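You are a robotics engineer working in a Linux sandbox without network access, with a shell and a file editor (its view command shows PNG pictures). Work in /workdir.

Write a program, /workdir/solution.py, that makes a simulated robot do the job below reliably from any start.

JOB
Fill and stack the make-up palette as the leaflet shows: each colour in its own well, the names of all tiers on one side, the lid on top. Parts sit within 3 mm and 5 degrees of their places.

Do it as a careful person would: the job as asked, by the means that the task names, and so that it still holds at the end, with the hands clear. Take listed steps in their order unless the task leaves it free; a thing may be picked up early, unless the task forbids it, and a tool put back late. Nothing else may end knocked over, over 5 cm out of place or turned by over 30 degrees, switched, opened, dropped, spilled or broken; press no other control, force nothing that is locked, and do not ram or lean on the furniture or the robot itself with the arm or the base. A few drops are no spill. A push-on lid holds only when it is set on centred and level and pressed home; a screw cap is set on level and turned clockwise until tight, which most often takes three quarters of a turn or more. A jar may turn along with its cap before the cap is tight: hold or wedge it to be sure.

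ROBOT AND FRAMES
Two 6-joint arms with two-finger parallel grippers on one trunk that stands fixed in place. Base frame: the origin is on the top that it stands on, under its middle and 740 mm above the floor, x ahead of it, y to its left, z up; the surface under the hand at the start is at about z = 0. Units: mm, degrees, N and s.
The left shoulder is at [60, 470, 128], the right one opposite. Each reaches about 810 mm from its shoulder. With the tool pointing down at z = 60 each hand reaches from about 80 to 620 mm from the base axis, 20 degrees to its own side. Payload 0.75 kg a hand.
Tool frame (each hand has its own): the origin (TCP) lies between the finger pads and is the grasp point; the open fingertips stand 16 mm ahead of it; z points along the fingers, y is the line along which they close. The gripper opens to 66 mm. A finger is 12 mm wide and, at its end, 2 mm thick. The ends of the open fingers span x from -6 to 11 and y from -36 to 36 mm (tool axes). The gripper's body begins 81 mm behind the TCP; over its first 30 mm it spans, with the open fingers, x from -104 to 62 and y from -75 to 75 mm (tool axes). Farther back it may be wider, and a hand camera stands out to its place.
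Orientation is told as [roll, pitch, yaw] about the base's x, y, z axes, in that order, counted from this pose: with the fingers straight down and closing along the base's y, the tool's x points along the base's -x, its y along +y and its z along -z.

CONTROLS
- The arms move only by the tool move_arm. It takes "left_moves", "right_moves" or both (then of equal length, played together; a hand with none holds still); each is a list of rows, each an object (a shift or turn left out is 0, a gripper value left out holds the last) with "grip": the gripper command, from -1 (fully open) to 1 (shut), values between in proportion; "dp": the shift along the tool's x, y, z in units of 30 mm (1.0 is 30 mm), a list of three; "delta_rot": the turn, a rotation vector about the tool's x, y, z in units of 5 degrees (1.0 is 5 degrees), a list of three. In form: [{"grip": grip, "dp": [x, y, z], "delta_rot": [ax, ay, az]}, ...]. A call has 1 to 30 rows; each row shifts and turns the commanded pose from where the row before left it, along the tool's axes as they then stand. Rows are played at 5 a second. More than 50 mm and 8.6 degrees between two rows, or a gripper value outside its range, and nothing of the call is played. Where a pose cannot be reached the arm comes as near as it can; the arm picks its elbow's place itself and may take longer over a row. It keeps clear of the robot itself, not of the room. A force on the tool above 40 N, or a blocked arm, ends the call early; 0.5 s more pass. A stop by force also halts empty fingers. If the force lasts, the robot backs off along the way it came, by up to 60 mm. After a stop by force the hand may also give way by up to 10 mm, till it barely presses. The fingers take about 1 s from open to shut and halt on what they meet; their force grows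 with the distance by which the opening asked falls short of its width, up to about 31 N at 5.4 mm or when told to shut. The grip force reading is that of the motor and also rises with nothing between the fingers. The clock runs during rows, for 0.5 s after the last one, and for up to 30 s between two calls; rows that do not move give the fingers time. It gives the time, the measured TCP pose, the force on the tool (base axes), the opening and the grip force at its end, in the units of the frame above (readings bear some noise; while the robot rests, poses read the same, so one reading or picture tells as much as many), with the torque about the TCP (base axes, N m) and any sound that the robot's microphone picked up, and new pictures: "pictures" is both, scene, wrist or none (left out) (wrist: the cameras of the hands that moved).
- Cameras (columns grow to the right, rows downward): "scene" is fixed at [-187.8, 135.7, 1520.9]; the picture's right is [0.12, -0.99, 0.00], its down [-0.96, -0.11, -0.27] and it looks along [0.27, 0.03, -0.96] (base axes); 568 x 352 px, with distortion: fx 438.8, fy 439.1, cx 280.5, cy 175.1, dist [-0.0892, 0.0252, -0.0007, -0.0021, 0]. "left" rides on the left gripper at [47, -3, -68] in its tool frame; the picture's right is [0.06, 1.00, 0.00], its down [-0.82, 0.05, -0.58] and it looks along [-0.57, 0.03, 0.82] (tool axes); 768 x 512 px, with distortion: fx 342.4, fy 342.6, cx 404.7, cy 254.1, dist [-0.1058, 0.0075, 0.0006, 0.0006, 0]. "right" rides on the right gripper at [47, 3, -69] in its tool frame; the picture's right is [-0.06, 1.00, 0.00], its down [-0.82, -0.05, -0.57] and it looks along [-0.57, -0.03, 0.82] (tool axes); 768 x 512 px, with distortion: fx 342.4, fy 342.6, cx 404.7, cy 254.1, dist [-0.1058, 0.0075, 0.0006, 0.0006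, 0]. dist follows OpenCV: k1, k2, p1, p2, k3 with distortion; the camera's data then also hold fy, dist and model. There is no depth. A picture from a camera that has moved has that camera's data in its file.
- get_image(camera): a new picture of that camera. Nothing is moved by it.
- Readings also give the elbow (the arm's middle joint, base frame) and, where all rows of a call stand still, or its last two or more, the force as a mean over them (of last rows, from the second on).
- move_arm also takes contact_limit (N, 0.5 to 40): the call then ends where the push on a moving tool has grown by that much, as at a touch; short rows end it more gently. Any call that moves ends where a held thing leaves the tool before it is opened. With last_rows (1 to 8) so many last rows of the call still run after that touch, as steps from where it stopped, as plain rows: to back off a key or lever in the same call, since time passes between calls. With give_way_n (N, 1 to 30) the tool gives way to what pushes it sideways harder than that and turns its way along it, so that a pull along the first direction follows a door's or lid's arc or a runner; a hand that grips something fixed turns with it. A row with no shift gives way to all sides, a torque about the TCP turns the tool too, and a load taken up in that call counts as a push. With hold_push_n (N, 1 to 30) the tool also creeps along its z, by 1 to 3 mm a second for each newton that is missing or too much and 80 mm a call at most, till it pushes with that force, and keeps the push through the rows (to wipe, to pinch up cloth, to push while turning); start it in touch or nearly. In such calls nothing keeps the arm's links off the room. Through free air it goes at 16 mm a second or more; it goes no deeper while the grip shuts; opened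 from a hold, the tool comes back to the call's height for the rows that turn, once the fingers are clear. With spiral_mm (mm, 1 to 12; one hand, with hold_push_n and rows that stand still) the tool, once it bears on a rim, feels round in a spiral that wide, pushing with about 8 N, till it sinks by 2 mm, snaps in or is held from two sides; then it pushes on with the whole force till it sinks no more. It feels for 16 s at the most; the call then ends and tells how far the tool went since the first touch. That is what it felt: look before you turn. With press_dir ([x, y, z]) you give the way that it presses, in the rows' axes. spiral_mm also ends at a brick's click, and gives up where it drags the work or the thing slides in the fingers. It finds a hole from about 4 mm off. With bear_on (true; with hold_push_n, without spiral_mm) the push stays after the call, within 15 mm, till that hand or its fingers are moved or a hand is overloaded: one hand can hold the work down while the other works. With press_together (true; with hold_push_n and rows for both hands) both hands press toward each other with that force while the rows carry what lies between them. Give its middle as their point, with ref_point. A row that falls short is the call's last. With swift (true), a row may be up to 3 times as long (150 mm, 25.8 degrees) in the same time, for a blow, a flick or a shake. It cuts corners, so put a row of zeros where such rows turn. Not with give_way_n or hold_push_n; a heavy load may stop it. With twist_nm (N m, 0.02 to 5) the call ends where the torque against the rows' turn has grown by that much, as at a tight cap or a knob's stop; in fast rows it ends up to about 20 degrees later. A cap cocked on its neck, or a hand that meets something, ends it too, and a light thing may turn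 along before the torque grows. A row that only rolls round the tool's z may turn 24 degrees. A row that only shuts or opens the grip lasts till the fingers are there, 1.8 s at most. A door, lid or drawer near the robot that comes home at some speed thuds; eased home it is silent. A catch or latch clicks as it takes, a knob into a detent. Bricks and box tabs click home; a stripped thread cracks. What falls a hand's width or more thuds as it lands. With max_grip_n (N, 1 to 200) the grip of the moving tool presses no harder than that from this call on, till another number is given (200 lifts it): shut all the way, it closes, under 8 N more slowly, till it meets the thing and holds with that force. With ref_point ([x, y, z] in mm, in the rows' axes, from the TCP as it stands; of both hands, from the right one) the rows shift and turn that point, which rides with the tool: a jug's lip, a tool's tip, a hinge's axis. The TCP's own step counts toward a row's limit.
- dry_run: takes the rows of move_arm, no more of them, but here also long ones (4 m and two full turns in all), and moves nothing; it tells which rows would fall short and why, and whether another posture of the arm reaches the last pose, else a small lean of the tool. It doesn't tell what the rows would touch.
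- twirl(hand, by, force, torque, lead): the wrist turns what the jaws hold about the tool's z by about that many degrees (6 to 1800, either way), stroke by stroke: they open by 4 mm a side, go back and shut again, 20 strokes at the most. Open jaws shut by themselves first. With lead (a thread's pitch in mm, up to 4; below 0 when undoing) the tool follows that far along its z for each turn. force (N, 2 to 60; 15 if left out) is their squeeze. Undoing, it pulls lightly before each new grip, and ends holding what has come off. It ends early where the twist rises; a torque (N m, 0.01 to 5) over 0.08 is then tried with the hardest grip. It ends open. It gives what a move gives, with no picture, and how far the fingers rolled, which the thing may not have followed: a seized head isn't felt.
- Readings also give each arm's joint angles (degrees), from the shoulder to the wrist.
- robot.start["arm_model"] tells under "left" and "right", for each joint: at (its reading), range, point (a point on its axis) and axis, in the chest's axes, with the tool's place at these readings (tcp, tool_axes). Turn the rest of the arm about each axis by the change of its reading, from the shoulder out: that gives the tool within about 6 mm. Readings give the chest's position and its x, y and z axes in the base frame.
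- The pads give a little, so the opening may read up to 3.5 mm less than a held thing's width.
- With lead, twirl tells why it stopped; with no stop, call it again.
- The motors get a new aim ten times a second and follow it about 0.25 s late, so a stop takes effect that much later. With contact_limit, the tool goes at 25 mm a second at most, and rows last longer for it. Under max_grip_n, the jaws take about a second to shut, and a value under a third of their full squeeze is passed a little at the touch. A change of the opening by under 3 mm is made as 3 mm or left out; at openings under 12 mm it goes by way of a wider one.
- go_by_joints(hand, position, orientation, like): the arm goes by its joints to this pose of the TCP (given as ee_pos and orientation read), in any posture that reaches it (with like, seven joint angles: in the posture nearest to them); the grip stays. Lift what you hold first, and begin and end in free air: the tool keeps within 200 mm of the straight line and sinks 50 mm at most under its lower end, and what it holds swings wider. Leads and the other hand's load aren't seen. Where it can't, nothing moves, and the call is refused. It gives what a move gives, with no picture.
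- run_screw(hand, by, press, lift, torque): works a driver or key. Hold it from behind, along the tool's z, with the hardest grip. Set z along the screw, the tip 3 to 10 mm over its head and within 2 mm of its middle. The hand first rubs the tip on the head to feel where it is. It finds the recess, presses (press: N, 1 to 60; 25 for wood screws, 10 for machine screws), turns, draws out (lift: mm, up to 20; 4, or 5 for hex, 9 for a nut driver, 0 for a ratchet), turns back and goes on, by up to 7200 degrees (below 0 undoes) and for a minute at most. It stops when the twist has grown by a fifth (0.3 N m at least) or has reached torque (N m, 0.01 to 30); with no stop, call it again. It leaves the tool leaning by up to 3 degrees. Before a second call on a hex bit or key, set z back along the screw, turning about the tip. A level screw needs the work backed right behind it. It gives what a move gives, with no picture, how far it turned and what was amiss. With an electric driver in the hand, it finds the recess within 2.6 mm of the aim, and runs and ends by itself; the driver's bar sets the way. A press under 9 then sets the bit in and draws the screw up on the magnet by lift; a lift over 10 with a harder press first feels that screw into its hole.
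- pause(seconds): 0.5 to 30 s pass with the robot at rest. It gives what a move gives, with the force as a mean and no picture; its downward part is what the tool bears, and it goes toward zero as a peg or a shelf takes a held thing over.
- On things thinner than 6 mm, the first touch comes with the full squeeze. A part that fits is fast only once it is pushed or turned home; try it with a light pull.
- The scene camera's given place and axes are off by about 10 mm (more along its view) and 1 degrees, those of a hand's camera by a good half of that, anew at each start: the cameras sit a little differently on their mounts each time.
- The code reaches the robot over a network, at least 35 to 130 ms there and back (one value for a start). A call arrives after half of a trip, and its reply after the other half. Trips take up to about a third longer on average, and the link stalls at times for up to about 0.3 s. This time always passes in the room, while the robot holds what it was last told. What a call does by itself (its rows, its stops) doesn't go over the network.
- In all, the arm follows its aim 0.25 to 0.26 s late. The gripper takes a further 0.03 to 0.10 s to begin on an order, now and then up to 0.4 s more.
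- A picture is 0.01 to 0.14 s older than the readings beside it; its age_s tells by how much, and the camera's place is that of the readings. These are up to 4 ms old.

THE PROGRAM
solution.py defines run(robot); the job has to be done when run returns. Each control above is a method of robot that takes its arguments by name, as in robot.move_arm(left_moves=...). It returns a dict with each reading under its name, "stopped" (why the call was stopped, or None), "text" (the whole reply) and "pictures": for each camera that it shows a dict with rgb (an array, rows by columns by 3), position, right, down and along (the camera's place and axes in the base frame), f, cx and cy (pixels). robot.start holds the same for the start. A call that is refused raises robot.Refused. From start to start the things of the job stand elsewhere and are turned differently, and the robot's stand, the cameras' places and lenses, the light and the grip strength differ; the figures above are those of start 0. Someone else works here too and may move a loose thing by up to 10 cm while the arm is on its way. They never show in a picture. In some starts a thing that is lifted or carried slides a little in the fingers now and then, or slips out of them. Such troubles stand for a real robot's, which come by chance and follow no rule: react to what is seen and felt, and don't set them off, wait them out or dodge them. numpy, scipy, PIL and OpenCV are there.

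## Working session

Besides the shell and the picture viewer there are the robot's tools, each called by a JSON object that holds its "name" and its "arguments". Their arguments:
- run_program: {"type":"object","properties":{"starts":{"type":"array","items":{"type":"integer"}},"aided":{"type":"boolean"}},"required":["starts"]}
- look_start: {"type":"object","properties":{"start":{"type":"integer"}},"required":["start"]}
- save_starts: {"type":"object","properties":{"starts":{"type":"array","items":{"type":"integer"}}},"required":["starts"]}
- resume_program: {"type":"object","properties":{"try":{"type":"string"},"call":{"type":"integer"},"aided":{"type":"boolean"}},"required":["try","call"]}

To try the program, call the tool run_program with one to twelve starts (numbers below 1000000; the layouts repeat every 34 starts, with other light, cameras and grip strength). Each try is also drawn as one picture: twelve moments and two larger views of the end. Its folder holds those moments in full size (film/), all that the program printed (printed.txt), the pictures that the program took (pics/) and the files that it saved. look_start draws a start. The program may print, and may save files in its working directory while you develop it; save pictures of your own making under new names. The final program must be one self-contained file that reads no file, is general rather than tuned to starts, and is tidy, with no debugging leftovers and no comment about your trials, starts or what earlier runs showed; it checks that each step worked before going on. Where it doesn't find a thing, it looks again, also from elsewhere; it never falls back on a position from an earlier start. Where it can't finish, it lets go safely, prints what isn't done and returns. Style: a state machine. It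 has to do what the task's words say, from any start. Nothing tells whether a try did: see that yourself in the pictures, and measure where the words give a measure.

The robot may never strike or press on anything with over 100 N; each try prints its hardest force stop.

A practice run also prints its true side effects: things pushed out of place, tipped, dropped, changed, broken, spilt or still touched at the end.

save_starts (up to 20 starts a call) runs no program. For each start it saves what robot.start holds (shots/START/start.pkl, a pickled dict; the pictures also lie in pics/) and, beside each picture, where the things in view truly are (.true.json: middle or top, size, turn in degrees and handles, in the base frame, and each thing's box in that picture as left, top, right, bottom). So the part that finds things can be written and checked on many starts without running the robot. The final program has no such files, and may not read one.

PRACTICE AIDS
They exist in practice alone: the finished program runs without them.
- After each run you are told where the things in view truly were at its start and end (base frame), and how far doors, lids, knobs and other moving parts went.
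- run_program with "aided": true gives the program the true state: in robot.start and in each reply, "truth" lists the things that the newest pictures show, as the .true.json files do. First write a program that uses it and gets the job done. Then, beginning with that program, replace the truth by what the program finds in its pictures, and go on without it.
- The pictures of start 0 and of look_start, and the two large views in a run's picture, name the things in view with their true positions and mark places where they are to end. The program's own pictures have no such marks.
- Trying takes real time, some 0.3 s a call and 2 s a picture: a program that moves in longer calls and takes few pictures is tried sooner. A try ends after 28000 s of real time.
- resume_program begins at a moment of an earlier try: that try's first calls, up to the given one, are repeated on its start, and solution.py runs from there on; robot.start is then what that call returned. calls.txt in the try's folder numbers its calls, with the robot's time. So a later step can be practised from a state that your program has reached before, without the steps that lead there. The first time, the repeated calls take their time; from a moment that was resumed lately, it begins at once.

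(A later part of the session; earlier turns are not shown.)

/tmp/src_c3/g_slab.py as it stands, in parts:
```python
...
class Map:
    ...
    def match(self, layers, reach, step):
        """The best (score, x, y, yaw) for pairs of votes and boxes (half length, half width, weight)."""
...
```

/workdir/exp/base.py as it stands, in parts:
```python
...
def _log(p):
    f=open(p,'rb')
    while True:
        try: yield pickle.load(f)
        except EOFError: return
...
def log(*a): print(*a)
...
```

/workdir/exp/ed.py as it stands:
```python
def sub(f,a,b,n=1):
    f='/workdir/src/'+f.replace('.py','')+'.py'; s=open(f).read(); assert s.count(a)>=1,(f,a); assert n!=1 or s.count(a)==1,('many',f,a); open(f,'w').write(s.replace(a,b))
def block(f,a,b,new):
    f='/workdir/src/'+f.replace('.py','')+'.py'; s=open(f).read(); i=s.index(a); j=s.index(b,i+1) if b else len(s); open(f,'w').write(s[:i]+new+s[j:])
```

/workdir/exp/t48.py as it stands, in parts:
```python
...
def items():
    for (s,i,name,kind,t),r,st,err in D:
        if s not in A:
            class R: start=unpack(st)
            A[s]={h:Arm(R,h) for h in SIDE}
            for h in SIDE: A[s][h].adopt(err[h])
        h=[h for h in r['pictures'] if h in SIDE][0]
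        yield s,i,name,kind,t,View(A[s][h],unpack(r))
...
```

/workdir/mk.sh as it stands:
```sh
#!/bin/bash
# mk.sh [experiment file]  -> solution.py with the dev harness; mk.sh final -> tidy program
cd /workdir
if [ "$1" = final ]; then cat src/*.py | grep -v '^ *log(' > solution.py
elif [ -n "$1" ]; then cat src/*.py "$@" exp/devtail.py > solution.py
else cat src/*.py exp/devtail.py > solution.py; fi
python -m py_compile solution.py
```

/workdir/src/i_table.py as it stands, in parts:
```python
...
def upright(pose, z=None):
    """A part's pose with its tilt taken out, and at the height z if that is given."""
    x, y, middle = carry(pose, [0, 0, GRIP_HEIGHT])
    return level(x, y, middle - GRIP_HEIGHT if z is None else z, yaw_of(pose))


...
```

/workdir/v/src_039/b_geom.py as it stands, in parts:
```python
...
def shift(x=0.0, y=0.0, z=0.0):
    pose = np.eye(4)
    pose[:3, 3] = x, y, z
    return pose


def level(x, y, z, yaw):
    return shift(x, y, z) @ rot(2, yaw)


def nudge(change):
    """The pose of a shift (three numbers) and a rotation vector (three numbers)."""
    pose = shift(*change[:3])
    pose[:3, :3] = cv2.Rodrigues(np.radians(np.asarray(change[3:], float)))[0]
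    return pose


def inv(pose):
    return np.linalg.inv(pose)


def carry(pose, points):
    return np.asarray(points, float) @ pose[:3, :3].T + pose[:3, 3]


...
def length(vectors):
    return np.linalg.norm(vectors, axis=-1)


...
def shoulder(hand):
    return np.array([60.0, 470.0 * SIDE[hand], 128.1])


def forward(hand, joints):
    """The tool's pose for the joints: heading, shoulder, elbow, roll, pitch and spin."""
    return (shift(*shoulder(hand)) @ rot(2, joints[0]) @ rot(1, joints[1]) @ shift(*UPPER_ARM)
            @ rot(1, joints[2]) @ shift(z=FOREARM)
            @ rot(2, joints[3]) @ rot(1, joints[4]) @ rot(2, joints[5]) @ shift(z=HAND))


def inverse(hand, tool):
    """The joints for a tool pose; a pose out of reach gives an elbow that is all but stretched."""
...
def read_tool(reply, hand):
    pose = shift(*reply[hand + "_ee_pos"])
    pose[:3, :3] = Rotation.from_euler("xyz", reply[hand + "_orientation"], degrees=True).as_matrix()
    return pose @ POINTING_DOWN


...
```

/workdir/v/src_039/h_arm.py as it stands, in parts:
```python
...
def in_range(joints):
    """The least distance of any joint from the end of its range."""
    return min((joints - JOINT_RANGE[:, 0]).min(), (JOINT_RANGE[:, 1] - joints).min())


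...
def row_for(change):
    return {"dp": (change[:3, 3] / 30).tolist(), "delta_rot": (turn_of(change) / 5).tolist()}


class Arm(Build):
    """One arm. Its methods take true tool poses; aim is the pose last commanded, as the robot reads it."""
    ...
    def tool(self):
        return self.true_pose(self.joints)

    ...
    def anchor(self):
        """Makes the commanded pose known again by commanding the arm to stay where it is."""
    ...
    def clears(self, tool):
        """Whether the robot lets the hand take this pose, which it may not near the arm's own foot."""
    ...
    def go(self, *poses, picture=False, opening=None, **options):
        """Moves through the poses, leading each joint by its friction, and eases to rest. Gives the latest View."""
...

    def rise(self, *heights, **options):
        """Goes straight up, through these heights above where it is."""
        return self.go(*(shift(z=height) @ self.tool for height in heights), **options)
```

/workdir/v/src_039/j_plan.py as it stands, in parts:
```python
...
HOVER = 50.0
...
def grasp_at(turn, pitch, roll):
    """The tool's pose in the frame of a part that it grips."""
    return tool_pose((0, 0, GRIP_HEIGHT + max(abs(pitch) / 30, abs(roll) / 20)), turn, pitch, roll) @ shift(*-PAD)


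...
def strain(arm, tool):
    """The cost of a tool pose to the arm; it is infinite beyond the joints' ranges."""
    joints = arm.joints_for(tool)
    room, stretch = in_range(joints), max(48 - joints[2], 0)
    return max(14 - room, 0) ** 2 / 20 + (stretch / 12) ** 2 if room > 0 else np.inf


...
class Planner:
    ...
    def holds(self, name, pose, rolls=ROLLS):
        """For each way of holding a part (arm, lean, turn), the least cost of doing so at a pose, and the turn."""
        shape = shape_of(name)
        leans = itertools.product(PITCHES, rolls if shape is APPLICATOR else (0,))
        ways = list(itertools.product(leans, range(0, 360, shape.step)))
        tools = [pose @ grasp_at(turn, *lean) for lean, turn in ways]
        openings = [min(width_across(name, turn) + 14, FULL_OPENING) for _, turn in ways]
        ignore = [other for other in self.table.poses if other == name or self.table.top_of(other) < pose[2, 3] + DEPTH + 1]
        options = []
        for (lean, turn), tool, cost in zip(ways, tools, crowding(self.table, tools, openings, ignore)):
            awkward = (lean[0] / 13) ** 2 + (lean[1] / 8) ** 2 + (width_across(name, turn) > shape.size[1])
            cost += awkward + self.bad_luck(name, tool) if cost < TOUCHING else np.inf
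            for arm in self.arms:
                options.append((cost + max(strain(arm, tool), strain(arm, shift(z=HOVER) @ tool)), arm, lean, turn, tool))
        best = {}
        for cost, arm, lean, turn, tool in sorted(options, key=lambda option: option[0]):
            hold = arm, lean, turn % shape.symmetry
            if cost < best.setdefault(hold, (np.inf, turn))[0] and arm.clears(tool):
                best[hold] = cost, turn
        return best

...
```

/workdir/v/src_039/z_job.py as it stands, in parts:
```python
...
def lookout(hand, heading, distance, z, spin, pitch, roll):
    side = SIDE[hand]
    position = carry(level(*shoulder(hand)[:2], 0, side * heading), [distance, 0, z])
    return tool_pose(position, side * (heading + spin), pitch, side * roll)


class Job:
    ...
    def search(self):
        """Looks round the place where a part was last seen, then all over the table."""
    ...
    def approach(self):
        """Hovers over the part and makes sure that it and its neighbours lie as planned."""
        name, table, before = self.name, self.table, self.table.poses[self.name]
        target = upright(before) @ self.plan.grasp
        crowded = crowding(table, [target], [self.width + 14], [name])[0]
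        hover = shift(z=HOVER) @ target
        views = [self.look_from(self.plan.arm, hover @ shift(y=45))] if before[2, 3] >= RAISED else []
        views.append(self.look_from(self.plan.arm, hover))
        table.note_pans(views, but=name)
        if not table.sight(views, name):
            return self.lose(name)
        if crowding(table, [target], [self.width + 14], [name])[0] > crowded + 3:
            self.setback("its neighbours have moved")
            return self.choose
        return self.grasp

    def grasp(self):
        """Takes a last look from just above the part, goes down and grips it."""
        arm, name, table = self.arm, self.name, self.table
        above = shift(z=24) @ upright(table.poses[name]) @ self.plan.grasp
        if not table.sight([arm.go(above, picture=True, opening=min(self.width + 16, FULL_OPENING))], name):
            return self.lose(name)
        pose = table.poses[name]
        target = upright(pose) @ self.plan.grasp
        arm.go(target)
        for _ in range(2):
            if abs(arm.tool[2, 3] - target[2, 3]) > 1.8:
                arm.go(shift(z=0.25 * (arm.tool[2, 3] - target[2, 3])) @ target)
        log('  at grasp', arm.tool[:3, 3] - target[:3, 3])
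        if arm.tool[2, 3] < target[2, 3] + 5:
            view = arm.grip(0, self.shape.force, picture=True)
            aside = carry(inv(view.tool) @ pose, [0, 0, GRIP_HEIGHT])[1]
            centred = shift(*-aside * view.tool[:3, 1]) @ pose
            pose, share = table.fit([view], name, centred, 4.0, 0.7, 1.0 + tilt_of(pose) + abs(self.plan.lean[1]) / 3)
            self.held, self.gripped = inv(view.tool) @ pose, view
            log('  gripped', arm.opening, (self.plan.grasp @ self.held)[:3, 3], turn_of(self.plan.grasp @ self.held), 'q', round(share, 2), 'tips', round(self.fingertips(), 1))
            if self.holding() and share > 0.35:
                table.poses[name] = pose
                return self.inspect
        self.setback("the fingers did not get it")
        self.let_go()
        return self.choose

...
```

```bash
cd /workdir; python3 - <<'E'
import glob,re,numpy as np
J=[]
for f in glob.glob('/workdir/runs/0[23]*/out.txt'):
    st=''
    for l in open(f):
        if l[0]!=' ' and '[call' in l: st=l
        m=re.search(r'TRUE \[(.*?)\] yaw (\S+) tilt (\S+)',l)
        if m and l.startswith('  check') and re.search('CHECK (.* tier|lid)',st):
            v=np.array(m[1].split(),float)
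            if abs(v[2])<0.6 and float(m[3])==0: J.append(v[:2])
J=np.array(J); print(len(J),'rms',np.sqrt((J**2).mean(0)),'max',abs(J).max(0),'p90',np.percentile(abs(J),90,axis=0), 'rounding alone',np.sqrt(2/12))
E
```

```text
178 rms [0.58674497 0.50702924] max [1.1 1.2] p90 [1. 1.] rounding alone 0.408248290463863
```

{"name": "run_program", "arguments": {"starts": [218,219,220,221,222,223]}}

```text
start 218: the program ran to its end; ended at 1117 s after 448 calls; force stops 0; side effects: none; picture: runs/040_start218/film.png
truly, at the start (base frame, mm): palette base middle [332.0, -59.0, 11.0], turned -89.0 degrees; pink blush pan middle [455.0, -38.0, 5.0], turned 27.0 degrees; beige blush pan middle [456.0, 299.0, 5.0], turned -79.0 degrees; orange blush pan middle [467.0, 25.0, 5.0], turned -179.0 degrees; pink palette tier middle [110.0, 265.0, 11.0], turned -129.0 degrees; cream eyeshadow pan middle [157.0, -102.0, 6.0], turned -159.0 degrees; yellow eyeshadow pan middle [217.0, -60.0, 6.0], turned 54.0 degrees; orange eyeshadow pan middle [381.0, 202.0, 6.0], turned 15.0 degrees; red eyeshadow pan middle [435.0, -128.0, 6.0], turned 31.0 degrees; brown eyeshadow pan middle [310.0, 81.0, 6.0], turned 11.0 degrees; teal palette tier middle [279.0, 219.0, 11.0], turned -104.0 degrees; silver eyeshadow pan middle [458.0, -456.0, 6.0], turned -41.0 degrees; green eyeshadow pan middle [198.0, 31.0, 6.0], turned -92.0 degrees; blue eyeshadow pan middle [372.0, 78.0, 6.0], turned -51.0 degrees; purple eyeshadow pan middle [469.0, 123.0, 6.0], turned 171.0 degrees; black eyeshadow pan middle [477.0, -290.0, 6.0], turned -39.0 degrees
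truly, at the end (base frame, mm): palette base middle [332.0, -59.0, 11.0], turned -89.0 degrees; pink palette tier middle [331.0, -60.0, 27.0], turned -89.0 degrees; teal palette tier middle [331.0, -60.0, 43.0], turned -89.0 degrees; green eyeshadow pan middle [330.0, -23.0, 54.0], turned 65.0 degrees; blue eyeshadow pan middle [331.0, -61.0, 54.0], turned -172.0 degrees; purple eyeshadow pan middle [331.0, -97.0, 54.0], turned -111.0 degrees; black eyeshadow pan middle [332.0, -133.0, 54.0], turned 68.0 degrees; white palette tier middle [330.0, -61.0, 59.0], turned -89.0 degrees; eyeshadow applicator middle [329.0, -14.0, 69.0], turned -89.0 degrees; palette lid middle [330.0, -61.0, 72.0], turned 91.0 degrees; pen pot middle [700.0, 530.0, 50.0], turned -99.0 degrees; face tissues box middle [700.0, -630.0, 60.0], turned -81.0 degrees
calls 448 real 1093
5.2 F [-0.5, -0.3, 8.7]
RELEASE lid [call 444]
CHECK lid [call 446]
  check [ 0.41 -1.05  0.31] tilt 0.3 high 0.8 q 0.86 
CHOOSE lid [call 447]
FINISH lid [call 447]
The palette is filled and closed.

start 219: the program ran to its end; ended at 949 s after 378 calls; force stops 0; side effects: none; picture: runs/040_start219/film.png
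truly, at the start (base frame, mm): palette base middle [319.0, 85.0, 11.0], turned -86.0 degrees; pink blush pan middle [143.0, -56.0, 5.0], turned 107.0 degrees; beige blush pan middle [409.0, 145.0, 5.0], turned -80.0 degrees; orange blush pan middle [495.0, 159.0, 5.0], turned 8.0 degrees; pink palette tier middle [177.0, 230.0, 11.0], turned 179.0 degrees; cream eyeshadow pan middle [171.0, 151.0, 6.0], turned 103.0 degrees; yellow eyeshadow pan middle [492.0, -39.0, 6.0], turned 145.0 degrees; orange eyeshadow pan middle [441.0, 390.0, 6.0], turned -164.0 degrees; red eyeshadow pan middle [574.0, -236.0, 6.0], turned -62.0 degrees; brown eyeshadow pan middle [528.0, -127.0, 6.0], turned -83.0 degrees; teal palette tier middle [342.0, 348.0, 11.0], turned -77.0 degrees; silver eyeshadow pan middle [248.0, 77.0, 6.0], turned 71.0 degrees; green eyeshadow pan middle [179.0, 316.0, 6.0], turned 22.0 degrees; blue eyeshadow pan middle [544.0, 340.0, 6.0], turned -45.0 degrees; purple eyeshadow pan middle [442.0, 274.0, 6.0], turned 88.0 degrees; black eyeshadow pan middle [459.0, -164.0, 6.0], turned -90.0 degrees
truly, at the end (base frame, mm): palette base middle [319.0, 85.0, 11.0], turned -86.0 degrees; pink palette tier middle [320.0, 85.0, 27.0], turned -86.0 degrees; teal palette tier middle [320.0, 86.0, 43.0], turned -86.0 degrees; white palette tier middle [321.0, 86.0, 59.0], turned -86.0 degrees; eyeshadow applicator middle [318.0, 134.0, 69.0], turned 94.0 degrees; eyeshadow applicator middle [324.0, 40.0, 69.0], turned 94.0 degrees; palette lid middle [321.0, 87.0, 72.0], turned 94.0 degrees; face tissues box middle [700.0, -530.0, 60.0], turned -81.0 degrees
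calls 378 real 945
7.1 F [-4.4, -7.3, 7.2]
RELEASE lid [call 374]
CHECK lid [call 376]
  check [-0.44  0.67 -0.08] tilt 0.3 high 0.5 q 0.86 
CHOOSE lid [call 377]
FINISH lid [call 377]
The palette is filled and closed.

start 220: the program ran to its end; ended at 1007 s after 377 calls; force stops 0; side effects: none; picture: runs/040_start220/film.png
truly, at the start (base frame, mm): palette base middle [313.0, 84.0, 11.0], turned -95.0 degrees; pink blush pan middle [471.0, 82.0, 5.0], turned -167.0 degrees; beige blush pan middle [470.0, -166.0, 5.0], turned 52.0 degrees; orange blush pan middle [192.0, 231.0, 5.0], turned 35.0 degrees; pink palette tier middle [278.0, 311.0, 11.0], turned -91.0 degrees; cream eyeshadow pan middle [431.0, 154.0, 6.0], turned -61.0 degrees; yellow eyeshadow pan middle [289.0, -92.0, 6.0], turned -13.0 degrees; orange eyeshadow pan middle [335.0, 447.0, 6.0], turned 144.0 degrees; red eyeshadow pan middle [407.0, -28.0, 6.0], turned 6.0 degrees; brown eyeshadow pan middle [141.0, -91.0, 6.0], turned 63.0 degrees; teal palette tier middle [355.0, 310.0, 11.0], turned -90.0 degrees; silver eyeshadow pan middle [508.0, -258.0, 6.0], turned 41.0 degrees; green eyeshadow pan middle [369.0, -88.0, 6.0], turned 134.0 degrees; blue eyeshadow pan middle [392.0, 58.0, 6.0], turned 122.0 degrees; purple eyeshadow pan middle [429.0, 263.0, 6.0], turned -115.0 degrees; black eyeshadow pan middle [176.0, -260.0, 6.0], turned -114.0 degrees
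truly, at the end (base frame, mm): palette base middle [313.0, 84.0, 11.0], turned -95.0 degrees; pink palette tier middle [313.0, 84.0, 27.0], turned -95.0 degrees; teal palette tier middle [313.0, 84.0, 43.0], turned -95.0 degrees; white palette tier middle [312.0, 84.0, 59.0], turned -94.0 degrees; eyeshadow applicator middle [308.0, 36.0, 69.0], turned -94.0 degrees; eyeshadow applicator middle [316.0, 130.0, 69.0], turned 85.0 degrees; palette lid middle [313.0, 83.0, 72.0], turned -94.0 degrees; face tissues box middle [700.0, -530.0, 60.0], turned -81.0 degrees
calls 377 real 987
ps 4.3 F [-1.1, -1.7, 4.9]
RELEASE lid [call 373]
CHECK lid [call 375]
  check [0.19 0.45 0.24] tilt 0.6 high 1.3 q 0.86 
CHOOSE lid [call 376]
FINISH lid [call 376]
The palette is filled and closed.

start 221: the program ran to its end; ended at 424 s after 195 calls; force stops 0; side effects: none; picture: runs/040_start221/film.png
truly, at the start (base frame, mm): palette base middle [276.0, 88.0, 11.0], turned -172.0 degrees; pink blush pan middle [513.0, 385.0, 5.0], turned 81.0 degrees; beige blush pan middle [450.0, 209.0, 5.0], turned -134.0 degrees; orange blush pan middle [508.0, 285.0, 5.0], turned 110.0 degrees; pink palette tier middle [264.0, 394.0, 11.0], turned -101.0 degrees; cream eyeshadow pan middle [85.0, 349.0, 6.0], turned -61.0 degrees; yellow eyeshadow pan middle [82.0, 12.0, 6.0], turned 74.0 degrees; orange eyeshadow pan middle [512.0, 174.0, 6.0], turned -39.0 degrees; red eyeshadow pan middle [564.0, -192.0, 6.0], turned -57.0 degrees; brown eyeshadow pan middle [285.0, 215.0, 6.0], turned 14.0 degrees; teal palette tier middle [401.0, 439.0, 11.0], turned -83.0 degrees; silver eyeshadow pan middle [454.0, 58.0, 6.0], turned -26.0 degrees; green eyeshadow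 pan middle [372.0, 300.0, 6.0], turned -150.0 degrees; blue eyeshadow pan middle [180.0, 267.0, 6.0], turned 63.0 degrees; purple eyeshadow pan middle [357.0, 225.0, 6.0], turned 68.0 degrees; black eyeshadow pan middle [223.0, 188.0, 6.0], turned 58.0 degrees
truly, at the end (base frame, mm): palette base middle [276.0, 88.0, 11.0], turned -172.0 degrees; pink palette tier middle [276.0, 88.0, 27.0], turned -172.0 degrees; cream eyeshadow pan middle [85.0, 349.0, 6.0], turned -61.0 degrees; yellow eyeshadow pan middle [82.0, 12.0, 6.0], turned 74.0 degrees; brown eyeshadow pan middle [285.0, 215.0, 6.0], turned 14.0 degrees; teal palette tier middle [401.0, 439.0, 11.0], turned -83.0 degrees; silver eyeshadow pan middle [454.0, 58.0, 6.0], turned -26.0 degrees; green eyeshadow pan middle [372.0, 300.0, 6.0], turned -150.0 degrees; blue eyeshadow pan middle [180.0, 267.0, 6.0], turned 63.0 degrees; purple eyeshadow pan middle [357.0, 225.0, 6.0], turned 68.0 degrees; black eyeshadow pan middle [223.0, 188.0, 6.0], turned 58.0 degrees; white palette tier middle [183.0, -210.0, 11.0], turned -110.0 degrees; eyeshadow applicator middle [462.0, -36.0, 5.0], turned 154.0 degrees; eyeshadow applicator middle [538.0, -139.0, 5.0], turned 3.0 degrees; palette lid middle [302.0, -150.0, 8.0], turned -88.0 degrees; face tissues box middle [700.0, -430.0, 60.0], turned -81.0 degrees
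calls 195 real 422
[call 194]
Not in place: cream pan, yellow pan, orange pan, red pan, brown pan, teal tier, silver pan, green pan, blue pan, purple pan, black pan, white tier, first applicator, second applicator, lid

start 222: the program ran to its end; ended at 1004 s after 398 calls; force stops 0; side effects: none; picture: runs/040_start222/film.png
truly, at the start (base frame, mm): palette base middle [310.0, 169.0, 11.0], turned -89.0 degrees; pink blush pan middle [499.0, 210.0, 5.0], turned 12.0 degrees; beige blush pan middle [603.0, 426.0, 5.0], turned -57.0 degrees; orange blush pan middle [274.0, 353.0, 5.0], turned 154.0 degrees; pink palette tier middle [458.0, 447.0, 11.0], turned -96.0 degrees; cream eyeshadow pan middle [230.0, 166.0, 6.0], turned -5.0 degrees; yellow eyeshadow pan middle [232.0, 105.0, 6.0], turned 47.0 degrees; orange eyeshadow pan middle [208.0, 235.0, 6.0], turned -172.0 degrees; red eyeshadow pan middle [450.0, 148.0, 6.0], turned 23.0 degrees; brown eyeshadow pan middle [174.0, 323.0, 6.0], turned 100.0 degrees; teal palette tier middle [357.0, 441.0, 11.0], turned -86.0 degrees; silver eyeshadow pan middle [141.0, 3.0, 6.0], turned 90.0 degrees; green eyeshadow pan middle [398.0, 197.0, 6.0], turned 139.0 degrees; blue eyeshadow pan middle [453.0, -145.0, 6.0], turned -51.0 degrees; purple eyeshadow pan middle [587.0, 500.0, 6.0], turned 136.0 degrees; black eyeshadow pan middle [291.0, -4.0, 6.0], turned -92.0 degrees
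truly, at the end (base frame, mm): palette base middle [310.0, 169.0, 11.0], turned -89.0 degrees; pink palette tier middle [310.0, 169.0, 27.0], turned -89.0 degrees; teal palette tier middle [310.0, 168.0, 43.0], turned -89.0 degrees; white palette tier middle [310.0, 168.0, 59.0], turned -89.0 degrees; palette lid middle [310.0, 168.0, 72.0], turned -89.0 degrees; face tissues box middle [700.0, -430.0, 60.0], turned -81.0 degrees
calls 398 real 997
s 4.1 F [1.0, 0.4, 8.7]
RELEASE lid [call 394]
CHECK lid [call 396]
  check [-0.16  0.38 -0.14] tilt 0.4 high 0.6 q 0.86 
CHOOSE lid [call 397]
FINISH lid [call 397]
The palette is filled and closed.

start 223: the program ran to its end; ended at 1000 s after 391 calls; force stops 0; side effects: none; picture: runs/040_start223/film.png
truly, at the start (base frame, mm): palette base middle [292.0, -67.0, 11.0], turned -96.0 degrees; pink blush pan middle [442.0, 62.0, 5.0], turned 91.0 degrees; beige blush pan middle [430.0, 135.0, 5.0], turned 24.0 degrees; orange blush pan middle [310.0, 164.0, 5.0], turned 24.0 degrees; pink palette tier middle [167.0, 107.0, 11.0], turned 69.0 degrees; cream eyeshadow pan middle [392.0, 282.0, 6.0], turned -75.0 degrees; yellow eyeshadow pan middle [206.0, -54.0, 6.0], turned -86.0 degrees; orange eyeshadow pan middle [494.0, 1.0, 6.0], turned -98.0 degrees; red eyeshadow pan middle [402.0, -140.0, 6.0], turned 81.0 degrees; brown eyeshadow pan middle [543.0, 244.0, 6.0], turned -162.0 degrees; teal palette tier middle [221.0, 329.0, 11.0], turned -15.0 degrees; silver eyeshadow pan middle [468.0, -66.0, 6.0], turned -24.0 degrees; green eyeshadow pan middle [155.0, -119.0, 6.0], turned 127.0 degrees; blue eyeshadow pan middle [384.0, -214.0, 6.0], turned -66.0 degrees; purple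 eyeshadow pan middle [404.0, -38.0, 6.0], turned -55.0 degrees; black eyeshadow pan middle [392.0, -403.0, 6.0], turned 163.0 degrees
truly, at the end (base frame, mm): palette base middle [292.0, -67.0, 11.0], turned -96.0 degrees; pink palette tier middle [292.0, -67.0, 27.0], turned -96.0 degrees; teal palette tier middle [292.0, -66.0, 43.0], turned -96.0 degrees; silver eyeshadow pan middle [299.0, 6.0, 54.0], turned 49.0 degrees; green eyeshadow pan middle [295.0, -30.0, 54.0], turned -78.0 degrees; blue eyeshadow pan middle [292.0, -66.0, 54.0], turned 109.0 degrees; purple eyeshadow pan middle [288.0, -102.0, 54.0], turned 76.0 degrees; black eyeshadow pan middle [284.0, -138.0, 54.0], turned 19.0 degrees; white palette tier middle [291.0, -66.0, 59.0], turned -96.0 degrees; eyeshadow applicator middle [287.0, -113.0, 69.0], turned -96.0 degrees; palette lid middle [291.0, -66.0, 72.0], turned -96.0 degrees; pen pot middle [700.0, 530.0, 50.0], turned -99.0 degrees; face tissues box middle [700.0, -630.0, 60.0], turned -81.0 degrees
calls 391 real 1005
 5.3 F [0.7, 2.3, 11.2]
RELEASE lid [call 387]
CHECK lid [call 389]
  check [-0.29  0.37  0.63] tilt 0.6 high 1.7 q 0.86 
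CHOOSE lid [call 390]
FINISH lid [call 390]
The palette is filled and closed.
```

```bash
cd /workdir; python3 exp/sumry.py 040 | cut -c1-130 | grep -v "right height\|~" | head -70
```

```text
040_start218 calls 447 relays 1
   ALIGN@153 pink tier: align ended early (stopped in row 8 (left hand): the held thing left the tool; the commanded pose i
   RECOVER@154 pink tier: the pink tier is not where it was
   LOWER@216 orange pan: it does not go down
   GRASP@233 red pan: the red pan is not where it was
   LOWER@332 blue pan: it does not go down
   FINISH@447 The palette is filled and closed.
040_start219 calls 377 relays 1
   FINISH@377 The palette is filled and closed.
040_start220 calls 376 relays 2
   LOWER@65 beige blush: it does not go down
   GRASP@177 brown pan: the brown pan is not where it was
   FINISH@376 The palette is filled and closed.
040_start221 calls 194 relays 0
   GRASP@76 orange blush: the orange blush is not where it was
   APPROACH@149 cream pan: approach ended early (the arm fell short)
   APPROACH@157 cream pan: approach ended early (the arm fell short)
   APPROACH@161 cream pan: approach ended early (the arm fell short)
   APPROACH@167 cream pan: approach ended early (the arm fell short)
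   APPROACH@171 cream pan: approach ended early (the arm fell short)
   APPROACH@175 cream pan: approach ended early (the arm fell short)
   APPROACH@179 cream pan: approach ended early (the arm fell short)
   APPROACH@183 cream pan: approach ended early (the arm fell short)
   APPROACH@187 cream pan: approach ended early (the arm fell short)
   APPROACH@191 cream pan: approach ended early (the arm fell short)
   FINISH@194 Not in place: cream pan, yellow pan, orange pan, red pan, brown pan, teal tier, silver pan, green pan, blue pa
040_start222 calls 397 relays 2
   LOWER@361 lid: it does not go down
   LOWER@368 lid: it does not go down
   FINISH@397 The palette is filled and closed.
040_start223 calls 390 relays 1
   LOWER@124 cream pan: it does not go down
   LOWER@265 green pan: it does not go down
   FINISH@390 The palette is filled and closed.
at grasp 109 xy [0.71 1.2  1.93] z [-1.73 -1.07  0.26  0.93  1.4 ]
gripped 109 xy [0.56 1.48 2.12] z [-2.56 -1.01 -0.02  1.17  3.3 ]
down 136 xy [0.47 1.18 4.  ] z [-0.79 -0.25  0.76  2.62  6.73]
stages [  0 100  27   7   2] slid [2.65 3.57 3.59]
```

```bash
cd /workdir; f(){ awk -v a="$2" -v b="$3" '/^[A-Z_]+ .*\[call/{match($0,/call [0-9]+/); c=substr($0,RSTART+5,RLENGTH-5)+0} c>=a&&c<=b' runs/$1/out.txt | grep -v "^CHOOSE\|stands\|^PREPARE\|^RELEASE\|^RECOVER" | cut -c1-150; echo; }; f 040_start221 125 175; grep calibration runs/040_start221/out.txt | cut -c1-400; grep -A12 "APPROACH cream" runs/0{24,25}_start17/out.txt runs/03*_start119/out.txt | grep -v "stands" | grep "plan\|at grasp\|early" | cut -c1-140 | head; grep -h -B1 "APPROACH cream" runs/03*_start119/out.txt runs/025_start17/out.txt | grep plan;  cat > /tmp/a.py <<'E'
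import sys; sys.path.insert(0,'/workdir/exp')
from base import *
from base import _log
L=list(_log('/workdir/runs/040_start221/log.pk'))
for i in range(126,163):
    n,k,r=L[i]; t=r['text']
    m=re.search(r'(out of reach.*|fall short.*)',t)
    print(i,n,{a:(len(b) if 'moves' in a else '') for a,b in k.items() if 'moves' in a},r.get('left_ee_pos'),m[0][:230] if m else '')
E
timeout 300 python3 /tmp/a.py | cut -c1-300
```

```text
APPROACH pink tier [call 136]
  sight pink tier [267.86 394.93  -0.59] -101.7 moved [ 0.4   0.   -0.22] tilt 0.0 q 0.68 True
GRASP pink tier [call 137]
  sight pink tier [268.11 394.92  -0.1 ] -101.8 moved [-0.03  0.24  0.49] tilt 0.0 q 0.68 True
  at grasp [ 0.9   0.48 -0.27]
  gripped 53.7 [0.57 0.05 0.67] [-0.1   0.38  0.08] q 0.66 tips 4.5
INSPECT pink tier [call 140]
LIFT pink tier [call 140]
ALIGN pink tier [call 141]
  sight base [277.58  88.35  -0.8 ] -172.6 moved [-0.18  0.21 -0.4 ] tilt 0.0 q 0.72 True
LOWER pink tier [call 142]
  at 11 miss 0.63 [ 0.45 -0.19 13.2 ]
  down [-0.61  0.7   0.48] tips 4.5 F [-2.9, 4.2, 5.4]
CHECK pink tier [call 147]
  check [-0.34  0.61  0.51] tilt 0.4 high 1.1 q 0.62 
  plan left turn 240 -240 lean (28, 0) cost 9.3 spot False
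APPROACH cream pan [call 149]
cream pan: approach ended early (the arm fell short)
  plan left turn 240 -240 lean (28, 0) cost 14.3 spot False
APPROACH cream pan [call 157]
cream pan: approach ended early (the arm fell short)
  plan left turn 240 -240 lean (28, 0) cost 19.3 spot False
APPROACH cream pan [call 161]
cream pan: approach ended early (the arm fell short)
  plan left turn 240 -240 lean (28, 0) cost 24.3 spot False
APPROACH cream pan [call 167]
cream pan: approach ended early (the arm fell short)
  plan left turn 240 -240 lean (28, 0) cost 29.3 spot False
APPROACH cream pan [call 171]
cream pan: approach ended early (the arm fell short)
  plan left turn 240 -240 lean (28, 0) cost 34.3 spot False
APPROACH cream pan [call 175]
cream pan: approach ended early (the arm fell short)

  calibration [(array([0.3 , 0.56]), np.float64(0.99), array([-1.21,  0.22, -0.29,  2.57, -1.46,  0.9 ,  0.15,  1.63, -4.19, -0.03, -0.11, -0.13, -2.42,  0.93, -0.72,  0.18, -0.24])), (array([0.25, 0.54]), np.float64(0.99), array([-1.09, -0.1 , -0.38,  2.51,  1.68, -4.55, -4.57,  0.86,  9.17,  0.29, -0.53,  0.45,  2.19, -0.96,  0.07,  0.4 ,  0.39]))]
runs/024_start17/out.txt-  at grasp [ 0.59 -0.46  1.03]
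runs/025_start17/out.txt-  at grasp [-0.19 -0.04 -0.01]
runs/036_start119/out.txt-  at grasp [ 0.78 -2.57  1.7 ]
  plan left turn 240 -240 lean (28, 0) cost 9.3 spot False
  plan left turn 165 -165 pitch 20 cost 4.7 spot False
126 dry_run {'left_moves': 6} None 
127 dry_run {'left_moves': 6} None 
128 dry_run {'left_moves': 6} None 
129 dry_run {'left_moves': 6} None 
130 dry_run {'left_moves': 6} None 
131 dry_run {'left_moves': 6} None 
132 dry_run {'left_moves': 6} None 
133 dry_run {'left_moves': 6} None 
134 dry_run {'left_moves': 6} None 
135 dry_run {'left_moves': 6} None 
136 dry_run {'left_moves': 6} None 
137 move_arm {'left_moves': 28} [262.8, 390.9, 70.6] 
138 move_arm {'left_moves': 7} [263.0, 389.4, 44.6] 
139 move_arm {'left_moves': 7} [263.5, 391.2, 21.0] 
140 move_arm {'left_moves': 3} [263.6, 391.2, 21.0] 
141 move_arm {'left_moves': 8} [263.2, 390.6, 50.2] 
142 move_arm {'left_moves': 18} [301.4, 175.8, 68.1] 
143 move_arm {'left_moves': 9} [274.9, 93.1, 68.8] 
144 move_arm {'left_moves': 7} [275.1, 92.6, 50.7] 
145 move_arm {'left_moves': 7} [274.1, 93.5, 38.0] 
146 move_arm {'left_moves': 3} [274.2, 93.6, 37.8] 
147 move_arm {'left_moves': 8} [273.8, 93.8, 60.3] 
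148 move_arm {'left_moves': 7} [273.8, 94.2, 94.2] 
149 go_by_joints {} [273.9, 94.2, 94.6] 
150 move_arm {'left_moves': 22} [84.6, 345.1, 78.7] out of reach, approached as far as the arm can: row 16 (row 16: the arm would meet the robot's body; short by 4.0 mm and 1.0 degrees)
151 go_by_joints {} [84.5, 345.2, 78.7] 
152 move_arm {'left_moves': 8} [84.5, 344.6, 118.4] 
153 go_by_joints {} [84.0, 344.6, 118.6] 
154 dry_run {'left_moves': 6} None fall short: row 5, 6 (row 5: the arm would meet the robot's body; short by 10.0 mm and 3.0 degrees; no clear posture reaches the last pose from here; it does with the tool turned by [28.0, -4.0, -11.0] degrees about the base axes)
155 dry_run {'left_moves': 6} None fall short: row 4, 5, 6 (row 4: the arm would meet the robot's body; short by 11.0 mm and 5.0 degrees; no clear posture reaches the last pose from here)
156 dry_run {'left_moves': 6} None fall short: row 6 (row 6: the arm would meet the robot's body; short by 10.0 mm and 3.0 degrees; no clear posture reaches the last pose from here; it does with the tool turned by [13.0, 8.0, 0.0] degrees about the base axes)
157 dry_run {'left_moves': 6} None fall short: row 4, 5, 6 (row 4: the arm would meet the robot's body; short by 8.0 mm and 4.0 degrees; no clear posture reaches the last pose from here)
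158 move_arm {'left_moves': 8} [84.3, 344.9, 98.4] out of reach, approached as far as the arm can: row 2 (row 2: the arm would meet the robot's body; short by 10.0 mm and 0.0 degrees)
159 go_by_joints {} [84.2, 345.0, 98.2] 
160 move_arm {'left_moves': 8} [84.0, 344.9, 137.5] 
161 go_by_joints {} [84.0, 344.8, 137.6] 
162 move_arm {'left_moves': 8} [83.3, 345.3, 99.6] out of reach, approached as far as the arm can: row 2 (row 2: the arm would meet the robot's body; short by 8.0 mm and 0.0 degrees)
```

```bash
cd /workdir; cat > /tmp/a.py <<'E'
import sys; sys.path.insert(0,'/workdir/exp')
from base import *
from base import _log
L=list(_log('/workdir/runs/040_start221/log.pk'))
aim=None
for i in range(149,163):
    n,k,r=L[i]
    if n=='go_by_joints': aim=read_tool({'left_ee_pos':k['position'],'left_orientation':k['orientation']},'left'); print(i,'anchor',aim[:3,3],inverse('left',aim))
    if n=='move_arm':
        out=[]
        for row in k['left_moves']:
            aim=aim@nudge([*np.array(row.get('dp',[0,0,0]))*30,*np.array(row.get('delta_rot',[0,0,0]))*5]); out.append(aim)
        print(i,'t',r['time_s'],'->',r['left_ee_pos'],r['left_orientation'],r['left_joint angles'])
        for j,a in list(enumerate(out))[-9 if i==150 else 0:][:7 if i==150 else 4]: print('     row',j+1,a[:3,3].round(1),inverse('left',a).round(1))
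        if i in(150,158): print([l for l in r['text'].split('\n') if not re.match('(left|right)_|chest|time',l)])
E
timeout 300 python3 /tmp/a.py | cut -c1-420
```

```text
149 anchor [275.16  92.41 105.69] [-58.76  17.65  89.95  -3.56  72.33 112.22]
150 t 364.6 -> [84.6, 345.1, 78.7] [-2.5, 29.5, -88.5] [80.8, -13.7, 0.0, 140.9, -1.3, 82.4, -6.5]
     row 14 [ 90.5 314.9  83.4] [-80.5 -10.2 135.6   1.3  82.2   6.8]
     row 15 [ 83.2 345.9  82.1] [-81.2 -15.9 141.5   1.1  82.3   6.4]
     row 16 [ 83.  346.8  75.7] [-81.2 -14.1 141.8   1.1  81.4   6.4]
     row 17 [ 83.1 346.8  73.4] [-81.2 -13.7 142.    1.1  80.8   6.3]
     row 18 [ 83.1 346.8  72.2] [-81.2 -13.5 142.2   1.1  80.5   6.3]
     row 19 [ 83.1 346.8  71.7] [-81.2 -13.5 142.2   1.1  80.4   6.3]
     row 20 [ 83.1 346.8  71.5] [-81.2 -13.4 142.2   1.1  80.4   6.3]
["left hand out of reach, approached as far as the arm can: row 16 (row 16: the arm would meet the robot's body; short by 4.0 mm and 1.0 degrees)", "left joints allow a turn about the tool's z of: [0.0, -20.0]"]
151 anchor [ 84.8  342.64  81.  ] [-80.78 -14.35 140.63   1.17  82.44   6.64]
152 t 367.6 -> [84.5, 344.6, 118.4] [-2.9, 29.6, -89.1] [80.8, -18.6, 0.0, 136.3, -1.2, 92.0, -7.3]
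     row 1 [ 85.  340.6  87.8] [-80.8 -15.6 139.9   1.1  83.6   6.7]
     row 2 [ 85.1 340.5 103.9] [-80.8 -17.7 138.    1.1  87.5   7. ]
     row 3 [ 85.  341.  114.8] [-80.7 -19.  136.8   1.1  90.    7.2]
     row 4 [ 84.9 341.5 120.3] [-80.7 -19.7 136.2   1.1  91.3   7.3]
153 anchor [ 84.57 342.88 120.88] [-80.74 -19.22 136.03   1.09  92.01   7.38]
158 t 370.6 -> [84.3, 344.9, 98.4] [-3.0, 28.9, -89.2] [80.8, -16.9, 0.0, 139.0, -1.1, 87.0, -7.4]
     row 1 [ 83.9 345.7  94.8] [-81.  -16.3 139.5   1.2  86.2   6.9]
     row 2 [ 83.9 346.   84.2] [-81.1 -15.  140.7   1.3  83.6   6.6]
     row 3 [ 83.9 346.4  77.2] [-81.1 -14.1 141.5   1.3  81.8   6.4]
     row 4 [ 83.9 346.7  73.8] [-81.2 -13.7 142.    1.3  80.9   6.3]
["left hand out of reach, approached as far as the arm can: row 2 (row 2: the arm would meet the robot's body; short by 10.0 mm and 0.0 degrees)", "left joints allow a turn about the tool's z of: [0.0, -140.0]"]
159 anchor [ 84.43 342.85 100.81] [-80.66 -17.51 138.7    1.    86.95   7.49]
160 t 373.6 -> [84.0, 344.9, 137.5] [-3.5, 28.4, -89.9] [80.7, -21.3, 0.0, 134.1, -1.0, 95.8, -8.3]
     row 1 [ 84.6 341.3 107.5] [-80.7 -18.7 137.9   1.   88.    7.6]
     row 2 [ 84.8 341.2 123.6] [-80.6 -20.4 135.9   1.   91.8   7.9]
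     row 3 [ 84.8 341.8 134.5] [-80.6 -21.5 134.5   1.   94.2   8. ]
     row 4 [ 84.7 342.2 140. ] [-80.6 -22.1 133.8   1.   95.5   8.1]
161 anchor [ 84.02 343.52 140.12] [-80.53 -21.96 133.88   0.83  95.86   8.36]
162 t 376.1 -> [83.3, 345.3, 99.6] [-2.9, 28.3, -89.2] [81.0, -17.5, 0.0, 139.1, -1.0, 86.9, -7.2]
     row 1 [ 83.9 345.7 104.3] [-80.9 -17.9 138.6   1.1  88.2   7.3]
     row 2 [ 84.  345.7  89.3] [-81.  -15.9 140.2   1.2  84.7   6.9]
     row 3 [ 83.9 346.2  79.5] [-81.1 -14.6 141.3   1.3  82.3   6.5]
     row 4 [ 83.9 346.6  74.7] [-81.1 -13.9 141.9   1.3  81.1   6.4]
```

```bash
cd /workdir; cat > exp/foot.py <<'E'

def run(robot):
    import pickle
    arm=Arm(robot,'left'); arm.anchor(); arm.go(lookout('left',-70,300,150,0,0,0),opening=66)
    def limit(z,pitch,turn,heading=-78,grip=None):
        def at(r): return level(*carry(level(*shoulder('left')[:2],0,heading),[r,0,z]),heading)@grasp_at(turn,pitch,0)
        J=inverse('left',at(212))
        if in_range(J)<0: return None
        poses=[forward('left',s) for s in np.linspace(inverse('left',arm.aim),J,5)]+[at(r) for r in np.arange(208,104,-4)]
        rows=[row_for(inv(a)@b) for a,b in zip(poses,poses[1:])]
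        if grip is not None: rows[0]['grip']=grip
        t=robot.dry_run(left_moves=rows)['text']; m=re.search(r"fall short: row (\d+)[\d, ]*\((.*?);",t)
        return (212-4*(int(m[1])-5),m[2][8:30]) if m else (108,'')
    R={}
    for z in (0,50):
        for pitch in (-42,-35,-28,-20,-10,0,10,20,28,35,42):
            for turn in (0,15,30,45,60,90,120,135,150,165): R[z,pitch,turn]=limit(z,pitch,turn)
            print(z,pitch,[R[z,pitch,t] and str(R[z,pitch,t][0])+R[z,pitch,t][1][:1] for t in (0,15,30,45,60,90,120,135,150,165)])
    for z in (25,75,100):
        print(z,[(p,t,limit(z,p,t)) for p,t in ((28,0),(35,0),(-28,165),(20,0))])
    print('grip',[(p,t,limit(50,p,t,grip=-0.2)) for p,t in ((28,0),(35,0),(-28,165),(20,0))])
    print('heading',[(h,limit(50,28,0,h)) for h in (-100,-60,-45,-20,0)])
E
./mk.sh exp/foot.py
```

```text
(no output)
```

{"name": "run_program", "arguments": {"starts": [17], "aided": true}}

```text
start 17: the program ran to its end; ended at 25 s after 217 calls; force stops 0; side effects: none; picture: runs/041_start17/film.png
truly, at the start (base frame, mm): palette base middle [276.0, 88.0, 11.0], turned -172.0 degrees; pink blush pan middle [513.0, 385.0, 5.0], turned 81.0 degrees; beige blush pan middle [450.0, 209.0, 5.0], turned -134.0 degrees; orange blush pan middle [508.0, 285.0, 5.0], turned 110.0 degrees; pink palette tier middle [264.0, 394.0, 11.0], turned -101.0 degrees; cream eyeshadow pan middle [85.0, 349.0, 6.0], turned -61.0 degrees; yellow eyeshadow pan middle [82.0, 12.0, 6.0], turned 74.0 degrees; orange eyeshadow pan middle [512.0, 174.0, 6.0], turned -39.0 degrees; red eyeshadow pan middle [564.0, -192.0, 6.0], turned -57.0 degrees; brown eyeshadow pan middle [285.0, 215.0, 6.0], turned 14.0 degrees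; teal palette tier middle [401.0, 439.0, 11.0], turned -83.0 degrees; silver eyeshadow pan middle [454.0, 58.0, 6.0], turned -26.0 degrees; green eyeshadow pan middle [372.0, 300.0, 6.0], turned -150.0 degrees; blue eyeshadow pan middle [180.0, 267.0, 6.0], turned 63.0 degrees; purple eyeshadow pan middle [357.0, 225.0, 6.0], turned 68.0 degrees; black eyeshadow pan middle [223.0, 188.0, 6.0], turned 58.0 degrees
truly, at the end (base frame, mm): palette base middle [276.0, 88.0, 11.0], turned -172.0 degrees; pink blush pan middle [513.0, 385.0, 5.0], turned 81.0 degrees; beige blush pan middle [450.0, 209.0, 5.0], turned -134.0 degrees; orange blush pan middle [508.0, 285.0, 5.0], turned 110.0 degrees; pink palette tier middle [264.0, 394.0, 11.0], turned -101.0 degrees; cream eyeshadow pan middle [85.0, 349.0, 6.0], turned -61.0 degrees; yellow eyeshadow pan middle [82.0, 12.0, 6.0], turned 74.0 degrees; orange eyeshadow pan middle [512.0, 174.0, 6.0], turned -39.0 degrees; red eyeshadow pan middle [564.0, -192.0, 6.0], turned -57.0 degrees; brown eyeshadow pan middle [285.0, 215.0, 6.0], turned 14.0 degrees; teal palette tier middle [401.0, 439.0, 11.0], turned -83.0 degrees; silver eyeshadow pan middle [454.0, 58.0, 6.0], turned -26.0 degrees; green eyeshadow pan middle [372.0, 300.0, 6.0], turned -150.0 degrees; purple eyeshadow pan middle [357.0, 225.0, 6.0], turned 68.0 degrees; black eyeshadow pan middle [223.0, 188.0, 6.0], turned 58.0 degrees; white palette tier middle [183.0, -210.0, 11.0], turned -110.0 degrees
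calls 217 real 47
[(-100, (116, 'the arm would meet the')), (-60, (116, 'the arm would meet the')), (-45, (116, 'the arm would meet the')), (-20, (116, 'the arm would meet the')), (0, (116, 'the arm would meet the'))]
```

```bash
cd /workdir; cat runs/041_start17/out.txt | tr -d "'" | cut -c1-260
```

```text
0 -42 [None, None, None, 216h, 212h, 180t, 148t, 136t, None, None]
0 -35 [None, None, 200h, 200h, 204h, 180t, 152t, 136t, 128t, None]
0 -28 [None, 200h, 188t, 192t, 196h, 180t, 156t, 144t, 128t, None]
0 -20 [192t, 192t, 184t, 172t, 184t, 180t, 160t, 152t, 140t, None]
0 -10 [168t, 172t, 164t, 168t, 168t, 164t, 164t, 160t, 148t, None]
0 0 [128t, 140t, 156t, 164t, 164t, 164t, 168t, 168t, 160t, 156t]
0 10 [116t, 128t, 144t, 156t, 160t, 164t, 172t, 176t, 168t, 188t]
0 20 [108, 116t, 132t, 148t, 156t, 176t, 188t, 200h, 216h, 216h]
0 28 [108, 112t, 124t, 140t, 152t, 176t, 196h, 200h, 216h, 216h]
0 35 [108, 112t, 120t, 132t, 148t, 176t, 208h, 208h, 216h, None]
0 42 [108, 108, 120t, 128t, 144t, 176t, 216h, 216h, None, None]
50 -42 [None, 200h, 188t, 180t, 184t, 160t, 144t, 136t, 128t, None]
50 -35 [164t, 156t, 160t, 164t, 172t, 160t, 144t, 136t, 128t, None]
50 -28 [148t, 140t, 152t, 156t, 164t, 160t, 148t, 140t, 128t, None]
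50 -20 [128t, 136t, 148t, 152t, 156t, 156t, 148t, 144t, 136t, None]
50 -10 [120t, 128t, 140t, 148t, 152t, 152t, 152t, 148t, 140t, None]
50 0 [116t, 128t, 136t, 144t, 148t, 152t, 156t, 152t, 144t, 132t]
50 10 [112t, 120t, 132t, 140t, 144t, 152t, 160t, 156t, 152t, 152t]
50 20 [112t, 120t, 128t, 136t, 144t, 152t, 160t, 164t, 160t, 172t]
50 28 [112t, 120t, 128t, 136t, 144t, 156t, 164t, 172t, 172t, 204h]
50 35 [112t, 120t, 128t, 132t, 140t, 160t, 172t, 180t, 180t, 216h]
50 42 [112t, 120t, 128t, 132t, 140t, 160t, 184t, 200h, 216h, None]
25 [(28, 0, (112, the arm would meet the)), (35, 0, (112, the arm would meet the)), (-28, 165, None), (20, 0, (112, the arm would meet the))]
75 [(28, 0, (112, the arm would meet the)), (35, 0, (112, the arm would meet the)), (-28, 165, None), (20, 0, (112, the arm would meet the))]
100 [(28, 0, (108, )), (35, 0, (108, )), (-28, 165, None), (20, 0, (108, ))]
grip [(28, 0, (112, the arm would meet the)), (35, 0, (112, the arm would meet the)), (-28, 165, None), (20, 0, (112, the arm would meet the))]
heading [(-100, (116, the arm would meet the)), (-60, (116, the arm would meet the)), (-45, (116, the arm would meet the)), (-20, (116, the arm would meet the)), (0, (116, the arm would meet the))]
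```

```bash
cd /workdir; cat > /tmp/e.py <<'E'
import sys; sys.path.insert(0,'/workdir/exp')
from ed import *
sub('h_arm',"""    def rise(self, *heights, **options):
        \"\"\"Goes straight up, through these heights above where it is.\"\"\"
        return self.go(*(shift(z=height) @ self.tool for height in heights), **options)
""","""    def over(self, tool, height):
        \"\"\"The pose at a height over another; beside the arm's own foot it also lies a little farther out.\"\"\"
        out = tool[:2, 3] - shoulder(self.hand)[:2]
        slant = np.interp(length(out), (150, 180), (0.3, 0.0))
        return shift(*slant * height * out / length(out), height) @ tool

    def rise(self, *heights, **options):
        \"\"\"Goes up, through these heights over where it is.\"\"\"
        return self.go(*(self.over(self.tool, height) for height in heights), **options)
""")
sub('j_plan',"max(strain(arm, tool), strain(arm, shift(z=HOVER) @ tool))","max(strain(arm, tool), strain(arm, arm.over(tool, HOVER)))")
sub('j_plan',"[0] and arm.clears(tool):","[0] and arm.clears(tool) and arm.clears(arm.over(tool, HOVER)):")
sub('z_job',"hover = shift(z=HOVER) @ target","hover = self.plan.arm.over(target, HOVER)")
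sub('z_job',"above = shift(z=24) @ upright(table.poses[name]) @ self.plan.grasp","above = arm.over(upright(table.poses[name]) @ self.plan.grasp, 24)")
E
python3 /tmp/e.py; python3 - <<'E'
import glob,re,numpy as np
X=[]
for f in sorted(glob.glob('/workdir/runs/03[0-6]*/out.txt')+glob.glob('/workdir/runs/02[5-8]*/out.txt')):
    st='';yaw=None;down=None
    for l in open(f):
        if l[0]!=' ' and '[call' in l: st=l
        m=re.match(r'  sight (base|.* tier) \[.*?\] (\S+) ',l)
        if m and st.startswith('ALIGN'): yaw=np.radians(float(m[2]))
        if l.startswith('  down'): down=np.array(re.search(r'\[(.*?)\]',l)[1].split(),float)
        m=re.search(r'check \[(.*?)\].*TRUE \[(.*?)\] yaw (\S+) tilt (\S+)',l)
        if m and re.search('CHECK (.* tier|lid)',st):
            c=np.array(m[1].split(),float); v=np.array(m[2].split(),float); R=np.array([[np.cos(yaw),np.sin(yaw)],[-np.sin(yaw),np.cos(yaw)]])
            if abs(v[2])<0.6 and float(m[4])==0: X.append(np.r_[v[:2],R@c[:2],R@down[:2]])
X=np.array(X); np.set_printoptions(precision=2,suppress=True); print(len(X),'true, check, down (along, across)\nmean',X.mean(0),'\nsd',X.std(0)); print(np.corrcoef(X.T)[:2])
E
```

```text
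141 true, check, down (along, across)
mean [ 0.1  -0.01  0.07 -0.01  0.01  0.01] 
sd [0.57 0.52 0.45 0.39 0.45 0.36]
[[ 1.   -0.06  0.43 -0.16  0.38 -0.12]
 [-0.06  1.    0.08  0.1  -0.05  0.07]]
```

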